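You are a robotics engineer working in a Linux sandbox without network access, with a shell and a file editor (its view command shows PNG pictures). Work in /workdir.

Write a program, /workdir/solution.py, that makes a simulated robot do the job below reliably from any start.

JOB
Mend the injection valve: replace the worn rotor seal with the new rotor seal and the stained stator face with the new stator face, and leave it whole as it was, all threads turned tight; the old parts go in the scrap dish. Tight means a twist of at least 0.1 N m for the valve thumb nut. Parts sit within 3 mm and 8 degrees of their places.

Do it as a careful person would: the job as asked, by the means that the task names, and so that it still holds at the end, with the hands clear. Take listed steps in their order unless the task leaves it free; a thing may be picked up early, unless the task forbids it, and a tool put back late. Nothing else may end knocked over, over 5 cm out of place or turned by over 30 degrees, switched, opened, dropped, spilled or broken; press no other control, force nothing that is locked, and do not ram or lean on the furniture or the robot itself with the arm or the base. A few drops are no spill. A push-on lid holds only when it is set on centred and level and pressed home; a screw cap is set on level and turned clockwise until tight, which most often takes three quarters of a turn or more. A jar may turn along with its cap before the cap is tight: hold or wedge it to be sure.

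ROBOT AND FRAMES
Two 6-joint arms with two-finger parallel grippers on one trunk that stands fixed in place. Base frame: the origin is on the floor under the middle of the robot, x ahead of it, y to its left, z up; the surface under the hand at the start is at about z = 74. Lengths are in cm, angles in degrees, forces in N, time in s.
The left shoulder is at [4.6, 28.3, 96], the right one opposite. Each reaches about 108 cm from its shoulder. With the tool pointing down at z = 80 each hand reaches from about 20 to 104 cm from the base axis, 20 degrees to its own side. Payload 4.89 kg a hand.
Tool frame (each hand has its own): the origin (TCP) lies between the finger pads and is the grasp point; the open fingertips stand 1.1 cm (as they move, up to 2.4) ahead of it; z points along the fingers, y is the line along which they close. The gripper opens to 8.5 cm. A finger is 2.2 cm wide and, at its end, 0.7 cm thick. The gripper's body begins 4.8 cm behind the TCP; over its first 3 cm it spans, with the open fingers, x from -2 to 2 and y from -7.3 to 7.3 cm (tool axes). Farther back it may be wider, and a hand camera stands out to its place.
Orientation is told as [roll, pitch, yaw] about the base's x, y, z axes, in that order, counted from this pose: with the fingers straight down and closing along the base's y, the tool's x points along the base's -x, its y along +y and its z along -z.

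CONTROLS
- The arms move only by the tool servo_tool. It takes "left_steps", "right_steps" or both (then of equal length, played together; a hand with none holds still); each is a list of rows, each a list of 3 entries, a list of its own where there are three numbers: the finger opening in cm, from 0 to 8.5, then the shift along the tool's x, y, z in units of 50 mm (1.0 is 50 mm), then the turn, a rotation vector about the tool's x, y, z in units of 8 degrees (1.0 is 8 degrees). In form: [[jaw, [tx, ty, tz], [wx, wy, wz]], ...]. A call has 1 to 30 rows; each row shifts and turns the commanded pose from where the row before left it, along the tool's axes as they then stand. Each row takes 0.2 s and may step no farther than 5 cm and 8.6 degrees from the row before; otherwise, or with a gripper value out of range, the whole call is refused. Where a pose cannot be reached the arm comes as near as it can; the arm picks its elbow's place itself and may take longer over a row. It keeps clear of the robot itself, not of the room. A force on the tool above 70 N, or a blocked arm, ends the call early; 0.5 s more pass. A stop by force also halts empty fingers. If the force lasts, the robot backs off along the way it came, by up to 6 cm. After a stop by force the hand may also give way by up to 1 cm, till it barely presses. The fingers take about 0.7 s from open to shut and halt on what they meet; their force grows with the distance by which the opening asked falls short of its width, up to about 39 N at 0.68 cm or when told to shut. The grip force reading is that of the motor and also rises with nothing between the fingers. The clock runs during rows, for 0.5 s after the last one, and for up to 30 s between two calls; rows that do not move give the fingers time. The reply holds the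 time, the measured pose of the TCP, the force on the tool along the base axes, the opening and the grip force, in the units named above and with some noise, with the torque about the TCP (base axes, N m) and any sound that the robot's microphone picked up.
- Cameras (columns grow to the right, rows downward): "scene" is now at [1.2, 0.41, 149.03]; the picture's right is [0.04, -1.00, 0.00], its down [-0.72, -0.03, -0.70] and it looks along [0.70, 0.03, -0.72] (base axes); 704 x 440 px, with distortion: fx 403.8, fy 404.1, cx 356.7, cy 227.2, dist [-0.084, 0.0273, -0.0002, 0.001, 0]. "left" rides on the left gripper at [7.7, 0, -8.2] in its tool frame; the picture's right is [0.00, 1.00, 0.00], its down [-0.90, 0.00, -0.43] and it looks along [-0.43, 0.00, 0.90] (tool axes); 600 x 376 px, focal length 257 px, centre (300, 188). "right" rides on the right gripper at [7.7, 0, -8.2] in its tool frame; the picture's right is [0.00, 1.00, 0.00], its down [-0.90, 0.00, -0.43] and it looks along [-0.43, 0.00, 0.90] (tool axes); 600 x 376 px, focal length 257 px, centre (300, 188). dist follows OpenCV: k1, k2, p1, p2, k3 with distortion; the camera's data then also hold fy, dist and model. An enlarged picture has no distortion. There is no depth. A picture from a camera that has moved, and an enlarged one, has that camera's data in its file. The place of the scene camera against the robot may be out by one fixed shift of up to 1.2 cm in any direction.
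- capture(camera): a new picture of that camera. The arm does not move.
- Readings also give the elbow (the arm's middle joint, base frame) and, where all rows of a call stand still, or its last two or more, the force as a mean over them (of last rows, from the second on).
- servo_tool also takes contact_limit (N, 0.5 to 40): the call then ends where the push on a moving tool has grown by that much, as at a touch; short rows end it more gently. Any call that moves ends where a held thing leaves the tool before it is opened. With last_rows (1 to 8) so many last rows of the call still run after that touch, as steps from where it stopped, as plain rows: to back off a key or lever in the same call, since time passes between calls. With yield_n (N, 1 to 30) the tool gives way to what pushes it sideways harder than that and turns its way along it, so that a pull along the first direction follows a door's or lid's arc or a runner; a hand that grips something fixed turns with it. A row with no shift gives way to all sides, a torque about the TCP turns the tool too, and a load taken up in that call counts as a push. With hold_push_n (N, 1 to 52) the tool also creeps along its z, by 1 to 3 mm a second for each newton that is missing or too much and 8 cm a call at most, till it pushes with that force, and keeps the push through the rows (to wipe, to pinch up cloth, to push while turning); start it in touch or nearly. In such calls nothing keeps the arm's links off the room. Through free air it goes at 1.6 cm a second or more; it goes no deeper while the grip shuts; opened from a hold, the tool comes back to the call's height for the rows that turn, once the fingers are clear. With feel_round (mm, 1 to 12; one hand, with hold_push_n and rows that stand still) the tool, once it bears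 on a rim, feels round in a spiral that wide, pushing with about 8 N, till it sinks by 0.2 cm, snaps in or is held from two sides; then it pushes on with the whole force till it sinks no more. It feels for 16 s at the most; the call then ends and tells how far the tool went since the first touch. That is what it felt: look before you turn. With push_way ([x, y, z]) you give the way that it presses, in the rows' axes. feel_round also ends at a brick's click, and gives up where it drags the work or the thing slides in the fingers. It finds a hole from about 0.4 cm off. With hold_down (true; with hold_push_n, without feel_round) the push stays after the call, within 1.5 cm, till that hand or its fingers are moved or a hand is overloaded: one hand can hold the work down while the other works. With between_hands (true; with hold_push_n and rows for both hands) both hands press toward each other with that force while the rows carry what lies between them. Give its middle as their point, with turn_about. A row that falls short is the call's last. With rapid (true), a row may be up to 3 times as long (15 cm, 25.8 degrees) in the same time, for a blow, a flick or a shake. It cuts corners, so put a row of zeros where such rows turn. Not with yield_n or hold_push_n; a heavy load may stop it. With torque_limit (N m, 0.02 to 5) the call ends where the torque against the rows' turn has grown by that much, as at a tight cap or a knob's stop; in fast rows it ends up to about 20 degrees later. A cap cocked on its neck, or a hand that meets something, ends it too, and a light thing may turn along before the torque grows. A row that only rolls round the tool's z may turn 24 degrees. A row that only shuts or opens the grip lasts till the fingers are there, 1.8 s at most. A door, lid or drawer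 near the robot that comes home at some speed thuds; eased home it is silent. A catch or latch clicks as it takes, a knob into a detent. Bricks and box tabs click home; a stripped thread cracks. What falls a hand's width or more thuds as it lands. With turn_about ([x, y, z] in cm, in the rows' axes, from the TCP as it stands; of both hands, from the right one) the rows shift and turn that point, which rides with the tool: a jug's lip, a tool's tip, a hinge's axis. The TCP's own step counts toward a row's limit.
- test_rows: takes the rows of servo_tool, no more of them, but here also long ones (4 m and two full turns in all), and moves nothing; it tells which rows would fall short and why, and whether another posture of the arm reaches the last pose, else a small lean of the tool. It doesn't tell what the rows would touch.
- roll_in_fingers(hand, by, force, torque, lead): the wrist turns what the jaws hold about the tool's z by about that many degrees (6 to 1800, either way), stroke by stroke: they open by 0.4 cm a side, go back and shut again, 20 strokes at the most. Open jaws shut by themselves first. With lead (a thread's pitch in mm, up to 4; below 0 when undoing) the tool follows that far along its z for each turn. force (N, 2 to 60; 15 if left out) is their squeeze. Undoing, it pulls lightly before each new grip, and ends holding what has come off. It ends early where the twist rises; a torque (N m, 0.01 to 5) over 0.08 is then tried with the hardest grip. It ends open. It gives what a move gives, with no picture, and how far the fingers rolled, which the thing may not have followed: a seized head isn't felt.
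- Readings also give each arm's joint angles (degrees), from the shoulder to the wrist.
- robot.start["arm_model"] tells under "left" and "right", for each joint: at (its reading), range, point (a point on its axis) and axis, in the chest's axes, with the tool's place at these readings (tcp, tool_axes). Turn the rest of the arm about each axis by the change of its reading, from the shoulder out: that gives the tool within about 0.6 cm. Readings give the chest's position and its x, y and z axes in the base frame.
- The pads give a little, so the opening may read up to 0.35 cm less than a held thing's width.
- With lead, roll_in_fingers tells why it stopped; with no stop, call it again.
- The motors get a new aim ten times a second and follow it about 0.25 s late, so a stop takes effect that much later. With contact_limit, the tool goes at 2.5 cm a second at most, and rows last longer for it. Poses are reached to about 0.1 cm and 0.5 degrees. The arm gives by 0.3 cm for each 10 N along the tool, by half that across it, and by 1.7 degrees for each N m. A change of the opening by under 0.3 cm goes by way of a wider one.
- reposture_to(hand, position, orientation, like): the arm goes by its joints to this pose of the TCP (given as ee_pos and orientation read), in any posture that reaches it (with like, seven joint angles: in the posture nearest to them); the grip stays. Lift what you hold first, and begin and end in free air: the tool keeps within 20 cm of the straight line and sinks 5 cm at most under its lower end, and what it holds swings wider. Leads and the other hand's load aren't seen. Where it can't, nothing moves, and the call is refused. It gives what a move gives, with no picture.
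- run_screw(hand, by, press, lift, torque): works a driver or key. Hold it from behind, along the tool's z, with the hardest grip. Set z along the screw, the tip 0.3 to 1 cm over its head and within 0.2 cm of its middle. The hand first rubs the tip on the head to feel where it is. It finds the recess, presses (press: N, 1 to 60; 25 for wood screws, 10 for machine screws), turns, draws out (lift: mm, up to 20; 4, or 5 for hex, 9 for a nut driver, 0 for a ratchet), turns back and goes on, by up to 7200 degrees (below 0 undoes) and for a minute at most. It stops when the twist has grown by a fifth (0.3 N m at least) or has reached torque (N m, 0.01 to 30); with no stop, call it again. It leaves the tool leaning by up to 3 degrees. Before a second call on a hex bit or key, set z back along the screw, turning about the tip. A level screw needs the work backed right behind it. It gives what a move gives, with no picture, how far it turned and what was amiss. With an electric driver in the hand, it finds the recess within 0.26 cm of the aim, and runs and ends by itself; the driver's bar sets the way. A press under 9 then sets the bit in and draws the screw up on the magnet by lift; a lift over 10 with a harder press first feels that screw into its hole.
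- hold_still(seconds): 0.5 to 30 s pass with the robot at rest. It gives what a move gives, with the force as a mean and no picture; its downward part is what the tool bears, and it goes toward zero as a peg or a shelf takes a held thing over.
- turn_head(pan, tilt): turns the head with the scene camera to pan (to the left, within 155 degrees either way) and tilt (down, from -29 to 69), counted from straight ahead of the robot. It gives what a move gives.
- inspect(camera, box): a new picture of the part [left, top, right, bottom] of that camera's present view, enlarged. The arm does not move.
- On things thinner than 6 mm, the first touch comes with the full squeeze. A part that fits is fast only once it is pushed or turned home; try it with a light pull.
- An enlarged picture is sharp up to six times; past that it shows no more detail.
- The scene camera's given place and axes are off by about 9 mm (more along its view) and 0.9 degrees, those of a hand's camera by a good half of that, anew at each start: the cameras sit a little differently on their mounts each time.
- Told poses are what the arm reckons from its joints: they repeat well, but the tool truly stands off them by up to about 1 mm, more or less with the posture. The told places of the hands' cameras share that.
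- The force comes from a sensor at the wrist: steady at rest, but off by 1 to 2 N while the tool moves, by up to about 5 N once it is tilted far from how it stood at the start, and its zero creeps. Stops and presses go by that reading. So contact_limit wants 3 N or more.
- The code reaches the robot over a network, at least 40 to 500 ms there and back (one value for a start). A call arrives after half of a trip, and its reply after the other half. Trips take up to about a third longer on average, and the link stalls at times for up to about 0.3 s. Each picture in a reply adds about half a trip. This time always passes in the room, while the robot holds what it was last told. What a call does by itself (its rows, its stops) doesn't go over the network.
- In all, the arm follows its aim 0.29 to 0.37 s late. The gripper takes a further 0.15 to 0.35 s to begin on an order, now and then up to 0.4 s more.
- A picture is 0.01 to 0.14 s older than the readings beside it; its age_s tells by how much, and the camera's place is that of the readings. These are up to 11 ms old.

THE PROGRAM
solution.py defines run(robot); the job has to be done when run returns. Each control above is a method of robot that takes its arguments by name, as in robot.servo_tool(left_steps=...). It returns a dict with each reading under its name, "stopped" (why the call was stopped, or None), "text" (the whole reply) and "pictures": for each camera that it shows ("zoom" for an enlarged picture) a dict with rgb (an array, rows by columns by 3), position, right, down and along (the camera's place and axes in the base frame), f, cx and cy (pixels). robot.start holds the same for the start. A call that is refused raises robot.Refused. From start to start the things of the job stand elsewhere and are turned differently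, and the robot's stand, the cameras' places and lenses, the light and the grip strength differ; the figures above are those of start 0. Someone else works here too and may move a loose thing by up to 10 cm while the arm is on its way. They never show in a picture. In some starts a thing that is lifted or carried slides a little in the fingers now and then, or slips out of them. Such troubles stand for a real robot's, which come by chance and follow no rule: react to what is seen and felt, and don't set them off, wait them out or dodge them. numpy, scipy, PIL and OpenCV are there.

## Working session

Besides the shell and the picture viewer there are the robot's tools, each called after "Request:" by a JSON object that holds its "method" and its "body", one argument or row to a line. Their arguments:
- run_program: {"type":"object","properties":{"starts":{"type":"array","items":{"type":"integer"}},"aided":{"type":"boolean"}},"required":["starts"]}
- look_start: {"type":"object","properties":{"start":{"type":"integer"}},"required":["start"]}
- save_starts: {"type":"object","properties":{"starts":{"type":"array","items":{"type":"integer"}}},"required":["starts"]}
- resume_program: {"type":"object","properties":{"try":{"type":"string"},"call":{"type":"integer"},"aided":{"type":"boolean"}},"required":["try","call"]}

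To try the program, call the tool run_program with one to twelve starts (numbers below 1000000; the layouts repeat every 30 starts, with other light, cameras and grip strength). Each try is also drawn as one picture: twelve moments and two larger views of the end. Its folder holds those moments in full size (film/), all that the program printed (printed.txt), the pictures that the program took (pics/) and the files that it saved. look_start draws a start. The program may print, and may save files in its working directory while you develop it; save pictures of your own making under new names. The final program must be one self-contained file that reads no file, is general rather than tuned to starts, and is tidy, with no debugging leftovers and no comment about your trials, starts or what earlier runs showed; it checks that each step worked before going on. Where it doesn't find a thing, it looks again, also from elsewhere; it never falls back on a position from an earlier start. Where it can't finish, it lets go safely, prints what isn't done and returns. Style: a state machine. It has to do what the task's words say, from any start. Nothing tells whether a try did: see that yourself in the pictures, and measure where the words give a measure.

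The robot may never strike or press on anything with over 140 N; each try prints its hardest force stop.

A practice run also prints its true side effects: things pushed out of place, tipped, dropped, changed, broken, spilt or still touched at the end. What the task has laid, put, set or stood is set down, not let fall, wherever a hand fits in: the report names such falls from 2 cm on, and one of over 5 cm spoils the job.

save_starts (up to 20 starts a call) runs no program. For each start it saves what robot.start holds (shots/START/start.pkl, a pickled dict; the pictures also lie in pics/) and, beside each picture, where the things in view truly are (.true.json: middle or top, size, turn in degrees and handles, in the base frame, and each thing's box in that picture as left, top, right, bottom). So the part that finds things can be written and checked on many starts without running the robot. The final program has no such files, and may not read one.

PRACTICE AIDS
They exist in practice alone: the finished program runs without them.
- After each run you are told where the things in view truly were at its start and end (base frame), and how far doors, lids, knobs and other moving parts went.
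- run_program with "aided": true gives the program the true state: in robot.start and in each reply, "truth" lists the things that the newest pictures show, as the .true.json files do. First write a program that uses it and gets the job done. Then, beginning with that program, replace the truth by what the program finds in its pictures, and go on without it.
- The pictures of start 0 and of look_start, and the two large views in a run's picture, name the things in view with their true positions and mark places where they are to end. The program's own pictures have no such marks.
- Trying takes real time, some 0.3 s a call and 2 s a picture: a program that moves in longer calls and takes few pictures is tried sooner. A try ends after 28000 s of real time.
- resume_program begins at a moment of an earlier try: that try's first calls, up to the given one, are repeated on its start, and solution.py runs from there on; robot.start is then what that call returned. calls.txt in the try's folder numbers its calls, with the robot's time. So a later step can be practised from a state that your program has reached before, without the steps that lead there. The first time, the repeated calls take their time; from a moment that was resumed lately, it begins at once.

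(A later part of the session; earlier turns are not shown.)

```bash
cd /workdir; cat src/c_vision.py
```

```text
# ---------------------------------------------------------------- seeing

class View:
    """A picture with its camera; `fix` corrects the told mount (shift and turn in camera axes)."""

    def __init__(self, picture, fix=None):
        self.picture = picture
        self.image = picture["rgb"].astype(np.float32)
        self.focal = np.array([picture["f"], picture.get("fy", picture["f"])], float)
        self.middle = np.array([picture["cx"], picture["cy"]], float)
        self.dist = np.array(picture.get("dist", np.zeros(5)), float)
        self.correct(np.zeros(6) if fix is None else fix)

    def correct(self, fix):
        told = np.array([self.picture[k] for k in ("right", "down", "along")], float)
        self.eye = np.array(self.picture["position"], float) + fix[:3] @ told
        self.axes = Rotation.from_rotvec(fix[3:]).as_matrix() @ told

    def project(self, points):
        local = (points - self.eye) @ self.axes.T
        flat = local[..., :2] / np.maximum(local[..., 2:], 1e-3)
        if self.dist.any():
            r2 = np.minimum((flat ** 2).sum(-1, keepdims=True), 2.0)
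            flat = flat * (1 + r2 * (self.dist[0] + r2 * self.dist[1]))
        return flat * self.focal + self.middle

    def rays(self, pixels):
        flat = (np.asarray(pixels, float) - self.middle) / self.focal
        if self.dist.any():
            bent = flat
            for _ in range(5):
                r2 = (flat ** 2).sum(-1, keepdims=True)
                flat = bent / (1 + r2 * (self.dist[0] + r2 * self.dist[1]))
        return np.concatenate([flat, np.ones(flat.shape[:-1] + (1,))], -1) @ self.axes

    def on_level(self, pixels, z):
        rays = self.rays(pixels)
        return self.eye + rays * (z - self.eye[2]) / rays[..., 2:]

    def shows(self, points, margin=2):
        pixels = self.project(points)
        size = np.array(self.image.shape[1::-1])
        return ((pixels > margin) & (pixels < size - margin)).all(-1)

    def colours(self, points):
        """Colours at a two-dimensional array of points."""
        pixels = (self.project(points) - 0.5).astype(np.float32)
        return cv2.remap(self.image, pixels[..., 0], pixels[..., 1], cv2.INTER_LINEAR,
                         borderMode=cv2.BORDER_REPLICATE)

    def pixel_size(self, point):
        return float(np.linalg.norm(point - self.eye) / self.focal[0])

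    def flattened(self, plane, half, step):
        """The picture redrawn on the xy plane of a pose, and the point of each new pixel."""
        half = np.broadcast_to(half, 2)
        x, y = np.meshgrid(*(np.arange(-h, h + step / 2, step) for h in half))
        points = plane.place(np.stack([x, y, np.zeros_like(x)], -1))
        return self.colours(points), points


def tones(image):
    """Log R/G, log B/G and log G of each pixel."""
    logs = np.log(image + 2)
    return np.stack([logs[..., 0] - logs[..., 1], logs[..., 2] - logs[..., 1], logs[..., 1]], -1)


def is_blue(image):
    tone = tones(image)
    return (tone[..., 0] < -0.11) & (tone[..., 1] > 0.1) & (image[..., 2] > 25)


def is_red(image):
    return (tones(image)[..., 0] > 0.55) & (image[..., 0] > 1.7 * image[..., 2]) & (image[..., 0] > 35)


def likeness(view, image, shape):
    """How well, from 0 to 1, each pixel of an image taken from the view has the shape's colour."""
    blue = view.image[::4, ::4][is_blue(view.image[::4, ::4])]
    tone = tones(image) - [0, 0, np.log(np.median(blue[:, 1]) if len(blue) > 200 else 90.0)]
    return np.exp(-0.5 * (((tone - shape.colour) / shape.spread) ** 4).sum(-1)).astype(np.float32)


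def top_likeness(view, shape, pose):
    radii = shape.top_radius * np.linspace(0.45, 0.9, 6)
    points = pose.place(radii[:, None, None] * heading(np.arange(0, 360, 6.0)))
    return float(likeness(view, view.colours(points), shape).mean())


def disc_mean(image, radius):
    disc = cv2.getStructuringElement(cv2.MORPH_ELLIPSE, (2 * int(radius) + 1,) * 2).astype(np.float32)
    return cv2.filter2D(image, -1, disc / disc.sum())


def outline(view, mask, z):
    """Middle, direction of the long side and size of the rectangle round a mask, at height z."""
    hull = cv2.convexHull(cv2.findNonZero(mask.astype(np.uint8)))[:, 0] + 0.5
    middle, size, angle = cv2.minAreaRect(view.on_level(hull, z)[:, :2].astype(np.float32))
    angle += 90 * (size[0] < size[1])
    return upright(at_height(middle, z), angle % 180), np.array(sorted(size, reverse=True))


def patches(mask, least):
    """The connected patches of a mask with at least so many pixels, largest first."""
    mask = cv2.morphologyEx(mask.astype(np.uint8), cv2.MORPH_OPEN, np.ones((3, 3), np.uint8))
    _, labels, stats, _ = cv2.connectedComponentsWithStats(mask)
    areas = stats[1:, cv2.CC_STAT_AREA]
    return [labels == k + 1 for k in np.argsort(-areas) if areas[k] >= least]


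def edge_field(image):
    """Cosine and sine of twice the direction across the edge at each pixel; zero where there is none."""
    smooth = cv2.GaussianBlur(np.sqrt(image + 8), (0, 0), 1.0)
    gx = cv2.Sobel(smooth, cv2.CV_32F, 1, 0, scale=1 / 8)
    gy = cv2.Sobel(smooth, cv2.CV_32F, 0, 1, scale=1 / 8)
    power = (gx * gx + gy * gy).mean(2) + 0.09 ** 2
    return (gx * gx - gy * gy).mean(2) / power, (2 * gx * gy).mean(2) / power


def ring_scores(image, radius):
    """For each pixel, the share of a circle round it (radius in pixels) that lies on an edge."""
    cosine, sine = edge_field(image)
    n = int(radius + 3)
    x, y = np.meshgrid(np.arange(-n, n + 1.0), np.arange(-n, n + 1.0))
    ring = np.exp(-0.5 * ((np.hypot(x, y) - radius) / 0.8) ** 2)
    ring /= ring.sum()
    twice = 2 * np.arctan2(y, x)
    return cv2.filter2D(cosine, -1, ring * np.cos(twice)) + cv2.filter2D(sine, -1, ring * np.sin(twice))


def peaks(scores, spacing, count):
    scores = scores.copy()
    for _ in range(count):
        row, column = np.unravel_index(scores.argmax(), scores.shape)
        yield (row, column), float(scores[row, column])
        cv2.circle(scores, (int(column), int(row)), int(spacing), -9.0, -1)


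def read_spin(view, shape, pose):
    """The pose turned so that the shape's dark marks fall on dark places, and how dark they are."""
    if not shape.marks:
        return pose, 0.0
    angles = np.arange(0, 360, 2.0)
    radii = shape.mark_circle + shape.mark_size * np.linspace(-0.7, 0.7, 11)
    points = pose.place(radii[:, None, None] * heading(angles))
    light = shape.mark_shade * np.log(view.colours(points).mean(2) + 5)
    if shape.thin_marks:
        dark = np.minimum(light[0], light[-1]) - cv2.blur(light, (1, 3)).min(0)
    else:
        wide = np.tile(light.mean(0), (1, 3))
        dark = (cv2.morphologyEx(wide, cv2.MORPH_CLOSE, np.ones((1, 45), np.uint8)) - wide)[0, 180:360]
    dark = np.clip(dark, -0.1, 0.5)
    pattern = np.zeros(180)
    for mark in shape.marks:
        pattern[np.abs(wrap(angles - mark)) <= shape.mark_span / 2] = 1
    pattern = pattern / pattern.sum() - (1 - pattern) / (1 - pattern).sum()
    match = np.array([dark @ np.roll(pattern, k) for k in range(int(shape.period / 2))])
    k = int(match.argmax())
    before, after = match[k - 1], match[(k + 1) % len(match)]
    k += 0.5 * (after - before) / max(2 * match[k] - before - after, 1e-6)
    return Pose(pose.p, pose.R @ turn(UP, wrap(2 * k, shape.period))), float(match.max())


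def find_edges(view, shape, pose, reach):
    """Pixels of the edges nearest to the shape's circles, with the circle of each."""
    pixels, owners, asked = [], [], 0
    blur = max(view.pixel_size(pose.p), 0.012)
    for circle in shape.circles:
        x, y, z, radius, kind, _ = circle
        span = min(reach, 0.6 * radius) + blur
        offsets = np.linspace(-span, span, 33)
        count = int(np.clip(40 * np.sqrt(radius), 16, 72))
        outward = heading(np.arange(3 * count) * 120.0 / count)
        grid = [x, y, z] + outward[:, None] * (radius + offsets)[None, :, None]
        strip = view.colours(pose.place(grid)).reshape(count, 3, 33, 3).mean(1)
        strip = cv2.GaussianBlur(np.sqrt(strip + 8), (0, 0), sigmaX=blur * 16 / span, sigmaY=0.01)
        slope = np.gradient(strip, axis=1) * 16 / span * blur
        if kind == DARK_SPOT:
            strength = slope.mean(2)
        elif kind == DARK_ARCS:
            strength = np.gradient(slope.mean(2), axis=1) * 32 / span * blur
            strength[np.abs(wrap(np.arange(count) * 360 / count, shape.period)) > 0.4 * shape.mark_span] = 0
        else:
            strength = np.sqrt((slope ** 2).mean(2))
        crest = (strength[:, 1:-1] >= strength[:, :-2]) & (strength[:, 1:-1] > strength[:, 2:])
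        liked = crest * strength[:, 1:-1] * np.exp(-(offsets[1:-1] / span) ** 2)
        if kind == BEVEL and reach < 0.1:
            liked = (liked > np.maximum(0.25, 0.15 * liked.max(1, keepdims=True))) * (2 - offsets[1:-1] / span)
        best, rows = liked.argmax(1) + 1, np.arange(count)
        a, b, c = (strength[rows, best + k] for k in (-1, 0, 1))
        shift = offsets[best] + span / 16 * 0.5 * (c - a) / np.maximum(2 * b - a - c, 1e-6)
        points = pose.place([x, y, z] + outward[1::3] * (radius + shift)[:, None])
        good = (liked.max(1) > 0.13) & view.shows(points)
        pixels.append(view.project(points[good]))
        owners.append(np.tile(circle, (good.sum(), 1)))
        asked += count * (0.4 if kind == DARK_ARCS else 1)
    return np.concatenate(pixels), np.concatenate(owners), asked


def edge_misses(view, pixels, owners, pose):
    """How far each edge pixel lies from its circle, in the circle's plane."""
    eye, rays = (view.eye - pose.p) @ pose.R, view.rays(pixels) @ pose.R
    points = eye + rays * ((owners[:, 2] - eye[2]) / rays[:, 2])[:, None]
    return np.linalg.norm(points[:, :2] - owners[:, :2], axis=1) - owners[:, 3]


def nudged(pose, change):
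    return Pose(pose.p + change[:3], Rotation.from_rotvec(change[3:] / 3).as_matrix() @ pose.R)


def fit_shape(view, shape, pose, freedoms):
    """Fit the shape's circles to the picture, moving it along the given six-vectors only.

    Returns the pose and the share of its circles that was seen.
    """
    freedoms = np.array(freedoms, float)
    grain = max(0.6 * view.pixel_size(pose.p), 0.012)
    share = 0.0
    for reach in (0.25, 0.14, 0.07, 0.05):
        pixels, owners, asked = find_edges(view, shape, pose, reach)
        if len(pixels) < 12:
            return pose, 0.0

        def misses(x, start=pose):
            miss = edge_misses(view, pixels, owners, nudged(start, x @ freedoms))
            return np.concatenate([miss * owners[:, 5], 0.02 * x])

        fit = least_squares(misses, np.zeros(len(freedoms)), loss="cauchy",
                            f_scale=max(grain, reach / 6), max_nfev=25)
        pose = nudged(pose, fit.x @ freedoms)
        share = np.sum(np.abs(edge_misses(view, pixels, owners, pose)) < 2.5 * grain) / asked
    return pose, float(share)


SLIDE = np.eye(6)[[0, 1, 5]]
LEVEL = np.eye(6)[[0, 1, 2, 5]]
LOOSE = np.eye(6)


def spot(view, shape, guess, half, rises=(0.0,), freedoms=SLIDE):
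    """Search round a guessed pose, in its plane and at some rises over it, for the shape's top.

    Returns (pose, share seen, darkness of the marks) of the likeliest places, best first.
    """
    step = max(shape.top_radius / 30, 0.04, 0.8 * view.pixel_size(guess.p))
    border = int(shape.top_radius / step)
    found = []
    for rise in rises:
        plane = Pose(guess.p + rise * guess.R[:, 2], guess.R)
        image, points = view.flattened(plane, np.add(half, shape.top_radius), step)
        inner = np.s_[border:-border, border:-border]
        scores = ring_scores(image, shape.top_radius / step)[inner]
        scores[~view.shows(points[inner])] = -1
        for pixel, score in peaks(scores, 0.3 * border, 4):
            pose, dark = read_spin(view, shape, Pose(points[inner][pixel], guess.R))
            found.append((score + dark, pose))
    fits = []
    for _, pose in sorted(found, key=lambda item: -item[0])[:3]:
        pose, share = fit_shape(view, shape, pose, freedoms)
        turned, dark = read_spin(view, shape, pose)
        fits.append((turned if shape.thin_marks else pose, share, dark))
    return sorted(fits, key=lambda fit: -(fit[1] + fit[2]))


def shows_bore(view, shape, pose):
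    """Whether the middle of what is taken for the part's top is a dark hollow."""
    radii = shape.bore * np.array([0.4, 0.6, 0.8, 1.3, 1.4, 1.5])
    light = np.log(view.colours(pose.place(radii[:, None, None] * heading(np.arange(0, 360, 15.0)))).mean(2) + 5)
    log("  bore %.2f" % (light[3:].mean() - light[:3].mean()))  #DBG
    return light[3:].mean() - light[:3].mean() > 0.15


def upright_part(view, shape, guess, half, freedoms=SLIDE, rises=(0.0,)):
    """The pose of a part that stands upright near a guess, if its top is clearly seen; else None."""
    for pose, share, marks in spot(view, shape, guess, half, rises, freedoms):
        like = top_likeness(view, shape, pose)
        log("  look", np.round(pose.p, 2), "off", np.round(pose.p - guess.p, 2), "spin %.1f tilt %.1f share %.2f marks %.2f like %.2f" % (pose.spin, pose.tilt, share, marks, like))  #DBG
        if np.greater_equal((share, marks, like), shape.least).all():
            return None if shows_bore(view, shape, pose) else pose
    return None


def nut_pair(view, z, allowed):
    """The pose midway between two brass spots of the thumb nuts' size and spacing, or None."""
    nuts = []
    for patch in patches(likeness(view, view.image, NUT) > 0.4, 25):
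        pixels = np.argwhere(patch)[:, ::-1] + 0.5
        point = view.on_level(pixels.mean(0), z)
        if 2.2 < len(pixels) * view.pixel_size(point) ** 2 < 6 and allowed(point):
            nuts.append(point)
    miss, pair = min(((abs(apart(*pair) - 2 * STUD_OFFSET), pair) for pair in combinations(nuts, 2)),
                     key=lambda item: item[0], default=(9.0, None))
    return upright(np.mean(pair, 0), bearing(pair[0] - pair[1]) % 180) if miss < 0.45 else None


def sightings(view, shape, area, half, allowed):
    """Rough places of a loose part within a level area, as (score, point), best first."""
    step = 0.14
    image, points = view.flattened(area, half, step)
    like = likeness(view, image, shape)
    radius = shape.radius / step
    inside = disc_mean(like, 0.9 * radius)
    around = (disc_mean(like, 2.2 * radius) * 2.2 ** 2 - disc_mean(like, 1.6 * radius) * 1.6 ** 2) / 2.28
    ring = ring_scores(image, shape.top_radius / step)
    scores = inside - 0.7 * np.clip(around, 0, 1) + ring * np.minimum(1, 3 * inside)
    scores[~(view.shows(points) & allowed(points))] = -1
    return [(score, points[pixel]) for pixel, score in peaks(scores, 2 * radius, 4) if score > 0.25]


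class Outlines:
    """Rates poses of a part by how well its outlines and its colour agree with one view."""

    RADIUS = 20         # of the part, in pixels of the picture as it is resized

    def __init__(self, view, shape, point):
        self.view, self.shape = view, shape
        self.scale = view.pixel_size(point) * self.RADIUS / shape.radius
        image = cv2.resize(view.image, None, fx=self.scale, fy=self.scale, interpolation=cv2.INTER_AREA)
        self.field = np.dstack([*edge_field(image), likeness(view, image, shape)])

    def rate(self, waists, axes, blur):
        shape = self.shape
        field = np.pad(cv2.GaussianBlur(self.field, (0, 0), blur), ((1, 1), (1, 1), (0, 0)))
        toward = self.view.eye - waists
        over = (toward * axes).sum(-1, keepdims=True)
        near = unit(toward - over * axes)
        angles = np.radians(np.arange(0, 361, 15))[:, None]
        ring = near[:, None] * np.cos(angles) + np.cross(axes, near)[:, None] * np.sin(angles)
        front = np.cos(angles[1:, 0] - angles[1] / 2) > 0

        def pixels(radius, rise, spokes):
            return self.view.project(waists[:, None] + rise * axes[:, None] + radius * spokes) * self.scale

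        def sample(at):
            at = (at + 0.5).astype(np.float32)
            return cv2.remap(field, at[..., 0], at[..., 1], cv2.INTER_LINEAR)

        def support(line, seen=True):
            dx, dy = np.moveaxis(np.diff(line, axis=1), -1, 0)
            found, length = sample((line[:, 1:] + line[:, :-1]) / 2), np.hypot(dx, dy) + 1e-6
            along = (found[..., 0] * (dy * dy - dx * dx) - found[..., 1] * 2 * dx * dy) / length
            return (seen * (along - 0.35 / np.sqrt(1 + blur ** 2) * length)).sum(1)

        top, foot = shape.waist, shape.waist - shape.height
        edges = (support(pixels(shape.radius, top, ring), front | (over > top))
                 + support(pixels(shape.radius, -top, ring), front | (over < -top)))
        for flank in (6, 18, 4, 20, 2, 22, 0) if shape.knurled else (6, 18):
            edges += support(pixels(shape.radius, np.linspace(-top, top, 5)[:, None], ring[:, [flank]]))
        if shape.bore:
            edges += support(pixels(shape.bore, foot, ring), over < foot)
        if shape.collar_height:
            edges += support(pixels(shape.collar_radius, foot, ring),
                             (front | (over < foot)) & (over < 0.3 * np.linalg.norm(toward[0])))
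        colour = sample(pixels(0.7 * shape.radius, top * np.sign(over)[:, None], ring))[..., 2].mean(1)
        if shape.collar_height:
            colour += 0.5 * sample(pixels(0.5 * shape.collar_radius, foot + 0.2, ring))[..., 2].mean(1) - 0.5
        return edges / (2 * np.pi * self.RADIUS) * np.sqrt(1 + blur ** 2) + 0.5 * colour


def find_lie(views, shape, point, levels, allowed):
    """The best rated pose of a part that lies anyhow near the point, on or over one of the levels.

    Many poses are tried; the best of each kind are varied, in ever smaller steps on ever sharper pictures.
    """
    judges = [Outlines(view, shape, point) for view in views]
    chance, count = np.random.default_rng(0), 30000
    axes = unit(chance.normal(size=(count, 3)))
    axes[::3] = UP * chance.choice([1, -1], (count // 3, 1))
    axes[1::3, 2] = 0
    axes = unit(axes)
    waists = point + chance.uniform(-3.5, 3.5, (count, 3))
    waists[:, 2] = chance.choice(levels, count) + shape.waist_height(axes[:, 2])
    for blur in (4.0, 4.0, 3.0, 3.0, 2.0, 2.0, 1.4, 1.4, 1.0, 0.7, 0.7, 0.5):
        ratings = np.mean([judge.rate(waists, axes, blur) for judge in judges], 0) - 9 * ~allowed(waists)
        order = np.argsort(-ratings)
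        kinds = np.round(np.hstack([1.5 * axes, waists / shape.radius]))[order]
        best = order[np.sort(np.unique(kinds, axis=0, return_index=True)[1])[:int(16 * blur)]]
        found = shape.lying(waists[order[0]], axes[order[0]]), float(ratings[order[0]])
        steps = chance.normal(size=(2, 100, len(best), 3)) * np.linspace(0, blur, 100)[:, None, None]
        waists = (waists[best] + 0.05 * shape.radius * steps[0]).reshape(-1, 3)
        axes = unit(axes[best] + 0.08 * steps[1]).reshape(-1, 3)
        waists[:, 2] = np.maximum(waists[:, 2], min(levels) + shape.waist_height(axes[:, 2]) - 0.1)
    return found


def lie_in(views, shape, point, levels, allowed):
    """The pose of a part near the point, upright or not, or None if the views do not show it."""
    pose, rating = find_lie(views, shape, point, levels, allowed)
    log("  lie", np.round(shape.waist_of(pose), 2), np.round(pose.R[:, 2], 2), "rating %.2f" % rating)  #DBG
    if rating < 0.75:
        return None
    waist, axis = shape.waist_of(pose), pose.R[:, 2]
    if abs(axis[2]) < np.cos(np.radians(12)):       # which side of a leaning disc is up shows once it is laid flat
        return shape.lying(waist, -axis) if axis[2] < -0.6 and not shape.collar_height else pose
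    level = min(levels, key=lambda z: abs(z + shape.waist_height(1.0) - waist[2]))
    if abs(level + shape.height / 2 - waist[2]) > 0.75:
        level = waist[2] - shape.waist_height(1.0)
    for view in views if axis[2] > 0 or not shape.collar_height else ():
        pose = upright_part(view, shape, upright(at_height(waist, level + shape.height)), 0.5)
        if pose:
            return pose
    return shape.lying(at_height(waist, level + shape.waist), -UP)


def calibrate(sights, shape, z):
    """The camera's true mount, the pose of a level shape at height z and the typical miss.

    Each sight is a view, the shape's pose in it, and the edges found there.
    """
    poses = [pose for _, pose, _, _ in sights]
    start = upright(at_height(np.mean([pose.p for pose in poses], 0), z), poses[0].spin)

    def misses(x):
        parts = [0.01 * x[:3], 1.0 * x[3:6]]
        for view, seen, pixels, owners in sights:
            view.correct(x[:6])
            half_turn = upright([0, 0, 0], shape.period * round((seen.spin - start.spin) / shape.period))
            parts.append(edge_misses(view, pixels, owners, nudged(start, x[6:] @ SLIDE) @ half_turn) * owners[:, 5])
        return np.concatenate(parts)

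    x = np.zeros(9)
    for scale in (1.0, 0.1, 0.02):
        fit = least_squares(misses, x, loss="cauchy", f_scale=scale, x_scale=[1] * 3 + [0.05] * 3 + [1] * 3)
        x = fit.x
    return x[:6], nudged(start, x[6:] @ SLIDE), float(np.median(np.abs(fit.fun)))
```

```bash
cd /workdir; cat src/d_arm.py src/e_room.py
```

```text
# ---------------------------------------------------------------- the arms

class Setback(Exception):
    """A step did not work. `remedy` is the state to go on with, if not the usual one."""

    def __init__(self, text, remedy=None):
        super().__init__(text)
        self.remedy = remedy


class Dropped(Setback):
    """The held part has left the fingers."""


class Hopeless(Exception):
    """The job cannot be finished."""


FINGERS_DOWN = np.diag([-1.0, 1.0, -1.0])
STILL = [0.0, 0.0, 0.0]
WRIST_RANGE = 160.0
OPEN = 8.5


def tool_down(point, yaw):
    return Pose(np.array(point, float), turn(UP, yaw) @ FINGERS_DOWN)


def tool_around(point, held, yaw, lean=0.0):
    """The tool pose that has `held` (tool axes) at the point. A positive lean lifts the camera's side."""
    turned = tool_down(point, yaw).R @ turn([0, 1, 0], lean)
    return Pose(point - turned @ held, turned)


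def yaw_of(tool):
    return bearing(tool.R[:, 1]) - 90


def straightened(tool):
    return tool_down(tool.p, yaw_of(tool))


def raised(pose, height):
    return Pose(pose.p + height * UP, pose.R)


def fingertip(opening):
    """How far the fingertips stand ahead of the TCP; they swing on links as they close."""
    return 5.715 * np.sqrt(1 - (opening / 11.43 - 0.092) ** 2) - 3.24


def between(a, b, share):
    lean = Rotation.from_matrix(a.R.T @ b.R).as_rotvec()
    return Pose(a.p + share * (b.p - a.p), a.R @ Rotation.from_rotvec(share * lean).as_matrix())


def angle_between(a, b):
    return float(np.degrees(Rotation.from_matrix(a.R.T @ b.R).magnitude()))


class Arm:
    """One arm with its gripper and hand camera."""

    def __init__(self, robot, side):
        self.robot, self.side, self.reading = robot, side, robot.start
        self.aim = self.tool            # the commanded pose, from which rows count
        self.jaw = OPEN
        self.load = None                # the part in the fingers
        self.load_width = 0.0
        self.fix = np.zeros(6)          # correction of the camera's mount
        self.valve = None               # the valve's pose as this arm reckons it
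        self.lens = robot.start["pictures"][side]
        self.mount = self.tool.inverse() @ self.camera_of(self.lens)
        self.parked = False
        self.read_model(robot.start)

    def read_model(self, start):
        model = start["arm_model"][self.side]
        chest = Pose(np.array(start["chest position"]), np.array(start["chest axes"]).T)
        points, tcp = chest.place(model["point"]), chest.place(model["tcp"])
        across = chest.R @ model["axis"][1]
        upper, fore, hand = (v - (v @ across) * across for v in
                             (points[3] - points[1], points[4] - points[3], tcp - points[4]))
        self.base = points[0]
        self.length = np.linalg.norm(upper) + np.linalg.norm(fore) - 0.4
        self.hand_ahead, self.hand_drop = np.hypot(*hand[:2]), -hand[2]
        self.offset = (tcp - self.base) @ heading(bearing(hand) + 90)

    def plane(self, point):
        """Direction of the arm's upright plane when the tool points down at this place."""
        return bearing(point - self.base) - np.degrees(np.arcsin(self.offset / apart(point, self.base)))

    def ceiling(self, point, turned=FINGERS_DOWN):
        """Greatest height that the TCP reaches here, with the tool so turned."""
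        wrist = point - self.hand_drop * turned[:, 2]
        ahead = heading(self.plane(wrist))
        wrist = wrist - self.hand_ahead * unit(np.cross(turned[:, 2], np.cross(UP, ahead)))
        out = (wrist - self.base) @ ahead
        return self.base[2] - (wrist - point)[2] + np.sqrt(self.length ** 2 - out ** 2) if out < self.length else 0.0

    def headroom(self, tool):
        """Greatest height at which the tool can go from its lean to straight down."""
        straight = straightened(tool)
        if angle_between(tool, straight) < 3:
            return self.ceiling(tool.p)
        return min(self.ceiling(tool.p, between(tool, straight, share).R) for share in np.linspace(0, 1, 5)) - 1

    def wrist(self, tool):
        return wrap(yaw_of(tool) - self.plane(tool.p))

    def reaches(self, tool):
        return tool.p[2] <= self.headroom(tool) and abs(self.wrist(tool)) <= WRIST_RANGE

    def within_reach(self, point):
        """The point, drawn toward the shoulder as far as needed."""
        point = np.array(point, float)
        while point[2] > self.ceiling(point):
            point -= 0.5 * heading(bearing(point - self.base))
        return point

    # readings

    def read(self, name):
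        return np.array(self.reading[f"{self.side}_{name}"], float)

    @property
    def tool(self):
        turned = Rotation.from_euler("xyz", self.read("orientation"), degrees=True).as_matrix()
        return Pose(self.read("ee_pos"), turned @ FINGERS_DOWN)

    @property
    def opening(self):
        return float(self.read("grip_width"))

    @property
    def force(self):
        return self.read("contact_force")

    # moving

    def play(self, rows, **limits):
        """Run rows; True if they were stopped early."""
        self.parked = False
        for first in range(0, len(rows), 30):
            self.reading = self.robot.servo_tool(**{f"{self.side}_steps": rows[first:first + 30]}, **limits)
            trace(self, rows[first:first + 30], limits)  #DBG
            stopped = self.reading["stopped"]
            if stopped or "out of reach" in self.reading["text"]:
                self.aim = self.tool
                stopped = stopped or "out of reach"
            if self.load and self.opening < self.load_width - 0.9:
                self.aim = self.tool
                raise Dropped(f"the {self.load.name} slipped out")
            if stopped:
                return True
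        return False

    def can_pass(self, goals):
        """Whether the arm can go through these poses from where it is; nothing moves."""
        aim = self.aim
        rows = [row for goal in goals for row in self.rows_to(goal, 40.0, 30.0)]
        self.aim = aim
        reply = self.robot.test_rows(**{f"{self.side}_steps": rows})
        log("  test_rows", len(rows), reply["text"][:120])  #DBG
        return "every row is in reach" in reply["text"]

    def rows_to(self, goal, step, turn_step=8.3):
        start = self.aim
        swing = self.wrist(goal) + self.plane(goal.p) - self.wrist(start) - self.plane(start.p)
        unswung = Pose(goal.p, turn(UP, -swing) @ goal.R)
        count = int(max(np.linalg.norm(goal.p - start.p) / step,
                        (abs(swing) + angle_between(start, unswung)) / turn_step)) + 1
        rows = []
        for k in range(1, count + 1):
            pose = between(start, unswung, k / count)
            pose.R = turn(UP, swing * k / count) @ pose.R
            change = self.aim.inverse() @ pose
            rows.append([self.jaw, list(change.p / 5),
                         list(Rotation.from_matrix(change.R).as_rotvec(degrees=True) / 8)])
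            self.aim = pose
        return rows

    def roll_rows(self, degrees, step=23.5):
        """Rows that roll the tool about its z; seen from above, positive is clockwise."""
        count = int(abs(degrees) / step) + 1
        self.aim = Pose(self.aim.p, self.aim.R @ turn(UP, degrees))
        return [[self.jaw, STILL, [0.0, 0.0, degrees / count / 8]]] * count

    def jaw_rows(self, opening, count=1):
        self.jaw = float(np.clip(opening, 0, OPEN))
        return [[self.jaw, STILL, STILL]] * count

    def move(self, goal, step=3.0):
        """A straight move through free air."""
        if self.play(self.rows_to(goal, step)):
            raise Setback(f"the {self.side} arm was stopped: {self.reading['stopped'] or 'out of reach'}")
        far = np.linalg.norm(self.tool.p - self.aim.p) > 0.4 or angle_between(self.tool, self.aim) > 1.5
        self.aim = between(self.aim, self.tool, 0.7 if far else 0.25)

    def feel(self, goal, limit, step=0.5):
        """A straight move that ends at a touch; True if it touched."""
        return self.play(self.rows_to(goal, step), contact_limit=limit)

    def draw_up(self, height, limit, step):
        """Lift the load straight up to a height; if it sticks or is far too heavy, let go of it."""
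        if all(self.feel(Pose(at_height(self.aim.p, height), self.aim.R), limit, step) for _ in range(4)):
            name = self.load.name
            self.let_go()
            raise Setback(f"the {name} does not come up")

    def settle(self, goal, tolerance=0.04):
        """Come to the pose as exactly as the arm can."""
        self.move(goal, 1.5)
        for _ in range(5):
            if apart(self.tool.p, goal.p) < tolerance and angle_between(self.tool, goal) < 0.5:
                break
            self.aim = between(self.aim, self.tool, 0.4)
            self.move(goal)

    def rise_to(self, height, step=3.0):
        """Straight up to a height, or as far as the arm reaches; a leaning tool is set straight there."""
        for _ in range(2):
            way = min(height, self.headroom(self.aim)) - self.aim.p[2]
            if way > 0.3:
                self.move(raised(self.aim, way), step)
            if self.aim.tilt > 175:
                break
            self.move(straightened(self.aim))

    def keep_height(self, pose, height):
        """If a pose is low because it is at the edge of the reach, go to the nearest place that is high enough."""
        if pose.p[2] < height - 1:
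            self.move(Pose(self.within_reach(at_height(pose.p, height)), pose.R))

    def travel(self, goal, height, opening=None):
        """Up to a safe height, across, and down to the goal."""
        self.rise_to(height)
        if opening is not None:
            self.jaw = float(min(opening, OPEN))
        over = tool_down(at_height(goal.p, max(goal.p[2], min(height, self.ceiling(goal.p)))), yaw_of(goal))
        self.keep_height(self.aim, height)
        swing = self.wrist(over) - self.wrist(self.aim)
        spare = abs(swing) - 8 * apart(self.aim.p, over.p) / 3
        if spare > 20 and not self.load:
            self.play(self.roll_rows(-np.sign(swing) * spare))
        self.keep_height(over, height)
        self.move(over)
        if goal.tilt < 175:
            over = Pose(at_height(over.p, min(over.p[2], self.headroom(goal))), over.R)
            self.move(over)
            self.move(Pose(over.p, goal.R))
        if over.p[2] - goal.p[2] > 0.05:
            self.move(goal)

    def twist(self, torque, pitch):
        """Turn what is between the open fingers clockwise; True if it came to resist with this torque."""
        self.reading = self.robot.roll_in_fingers(hand=self.side, by=135, force=40, torque=torque, lead=10 * pitch)
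        self.aim, self.jaw = self.tool, self.opening
        log("  twist", torque, [l for l in self.reading["text"].split("\n") if not l.startswith(("left", "right", "chest", "head"))])  #DBG
        return "rose to the torque" in self.reading["text"]

    def set_jaw(self, opening):
        self.play(self.jaw_rows(opening))

    def let_go(self, slack=1.0):
        opening = self.opening + slack
        self.load = None
        self.set_jaw(opening)

    # looking

    @staticmethod
    def camera_of(picture):
        return Pose(np.array(picture["position"], float),
                    np.array([picture[k] for k in ("right", "down", "along")], float).T)

    def placed(self, picture):
        """A view whose camera is placed by the arm's own reading, so that looks and moves agree."""
        position = self.tool.p + self.camera_of(picture).R @ self.mount.R.T @ self.mount.p
        return View(dict(picture, position=position), self.fix)

    def rest(self):
        self.reading = self.robot.hold_still(seconds=0.5)

    def capture(self):
        return self.placed(pictured(self.robot.capture(camera=self.side))["pictures"][self.side])

    def zoom(self, point, half):
        """An enlarged view of the surroundings of a point."""
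        self.rest()
        axes = dict(zip(("right", "down", "along"), (self.tool @ self.mount).R.T))
        return self.placed(enlarged(self.robot, self.side, self.placed(dict(self.lens, **axes)), point, half))


def enlarged(robot, camera, whole, point, half):
    """An enlarged picture of the part of a camera's whole view that shows a disc round the point."""
    pixels = whole.project(point + half * heading(np.arange(0, 360, 30.0)))
    size = np.array(whole.image.shape[1::-1], float)
    low, high = pixels.min(0), pixels.max(0)
    extent = size * np.clip(((high - low) / size).max(), 0.2, 1.0)
    corner = np.clip((low + high - extent) / 2, 0, size - extent)
    box = [int(v) for v in (*corner, *(corner + extent))]
    return pictured(robot.inspect(camera=camera, box=box))["pictures"]["zoom"]


# ---------------------------------------------------------------- room to move

ROOMY = 1.2


@dataclass
class Block:
    """An upright obstacle: a rectangle with rounded corners (a disc if it has no size) and its top."""
    pose: Pose
    top: float
    half: tuple = (0.0, 0.0)
    rounding: float = 0.0

    def level_distance(self, points):
        outside = np.abs(((points - self.pose.p) @ self.pose.R)[..., :2]) - self.half
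        return (np.linalg.norm(np.maximum(outside, 0), axis=-1) + np.minimum(outside.max(-1), 0)
                - self.rounding)

    def distance(self, points):
        """Distance to it; room overhead counts three times, since heights are well known."""
        return np.maximum(self.level_distance(points), 3 * (points[..., 2] - self.top))


class Ramp(Block):
    """An obstacle whose sides rise from `top` and lean back by 30 degrees."""

    def distance(self, points):
        return 0.87 * self.level_distance(points) + 0.5 * (points[..., 2] - self.top)


def walls(pose, size, thickness, top):
    x, y = (np.array(size) - thickness) / 2
    return ([Block(pose @ upright([s * x, 0, 0]), top, (thickness / 2, y)) for s in (-1, 1)]
            + [Block(pose @ upright([0, s * y, 0]), top, (x, thickness / 2)) for s in (-1, 1)])


def hand_points(opening):
    """Points on the underside of the hand, in the tool's frame."""
    tip, inner = fingertip(opening), opening / 2
    boxes = [(-1.1, 1.1, inner, inner + 0.75, tip),                 # pads
             (-1.1, 1.1, inner, inner + 1.3, tip - 0.5),            # fingers
             (-1.9, 1.9, inner, inner + 3.1, tip - 3.4),            # links
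             (-1.5, 1.5, inner, inner / 2 + 5.0, tip - 4.2),
             (-1.5, 1.5, inner, 7.0, -5.0),
             (-2.0, 2.0, 0.0, 4.2, -4.6),                           # palm
             (-3.8, 3.8, 0.0, 3.8, -8.2),                           # body
             (-5.6, -3.5, 0.0, 1.8, -7.5),                          # plug
             (3.8, 9.6, 0.0, 1.5, -6.6)]                            # camera
    return np.array([(x, side * y, z) for x0, x1, y0, y1, z in boxes for side in (-1, 1)
                     for x in np.linspace(x0, x1, int((x1 - x0) / 0.5) + 2)
                     for y in np.linspace(y0, y1, int(abs(y1 - y0) / 0.5) + 2)])


WRIST_POINTS = np.array([radius * heading(angle) - behind * UP for angle in range(0, 360, 30)
                         for behind, radius in ((11, 4.5), (14, 4.5), (17, 4.5), (20, 4.5), (23, 6), (26, 7), (30, 7))])


def clearance(tool, hand, blocks):
    """The least room round the hand's points and the wrist at this pose, counted up to ROOMY."""
    points = tool.place(np.vstack([hand, WRIST_POINTS]))
    extent = np.linalg.norm((points - tool.p)[:, :2], axis=1).max() + ROOMY
    return min([ROOMY] + [float(block.distance(points).min()) for block in blocks
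                          if block.level_distance(tool.p) < extent])
```

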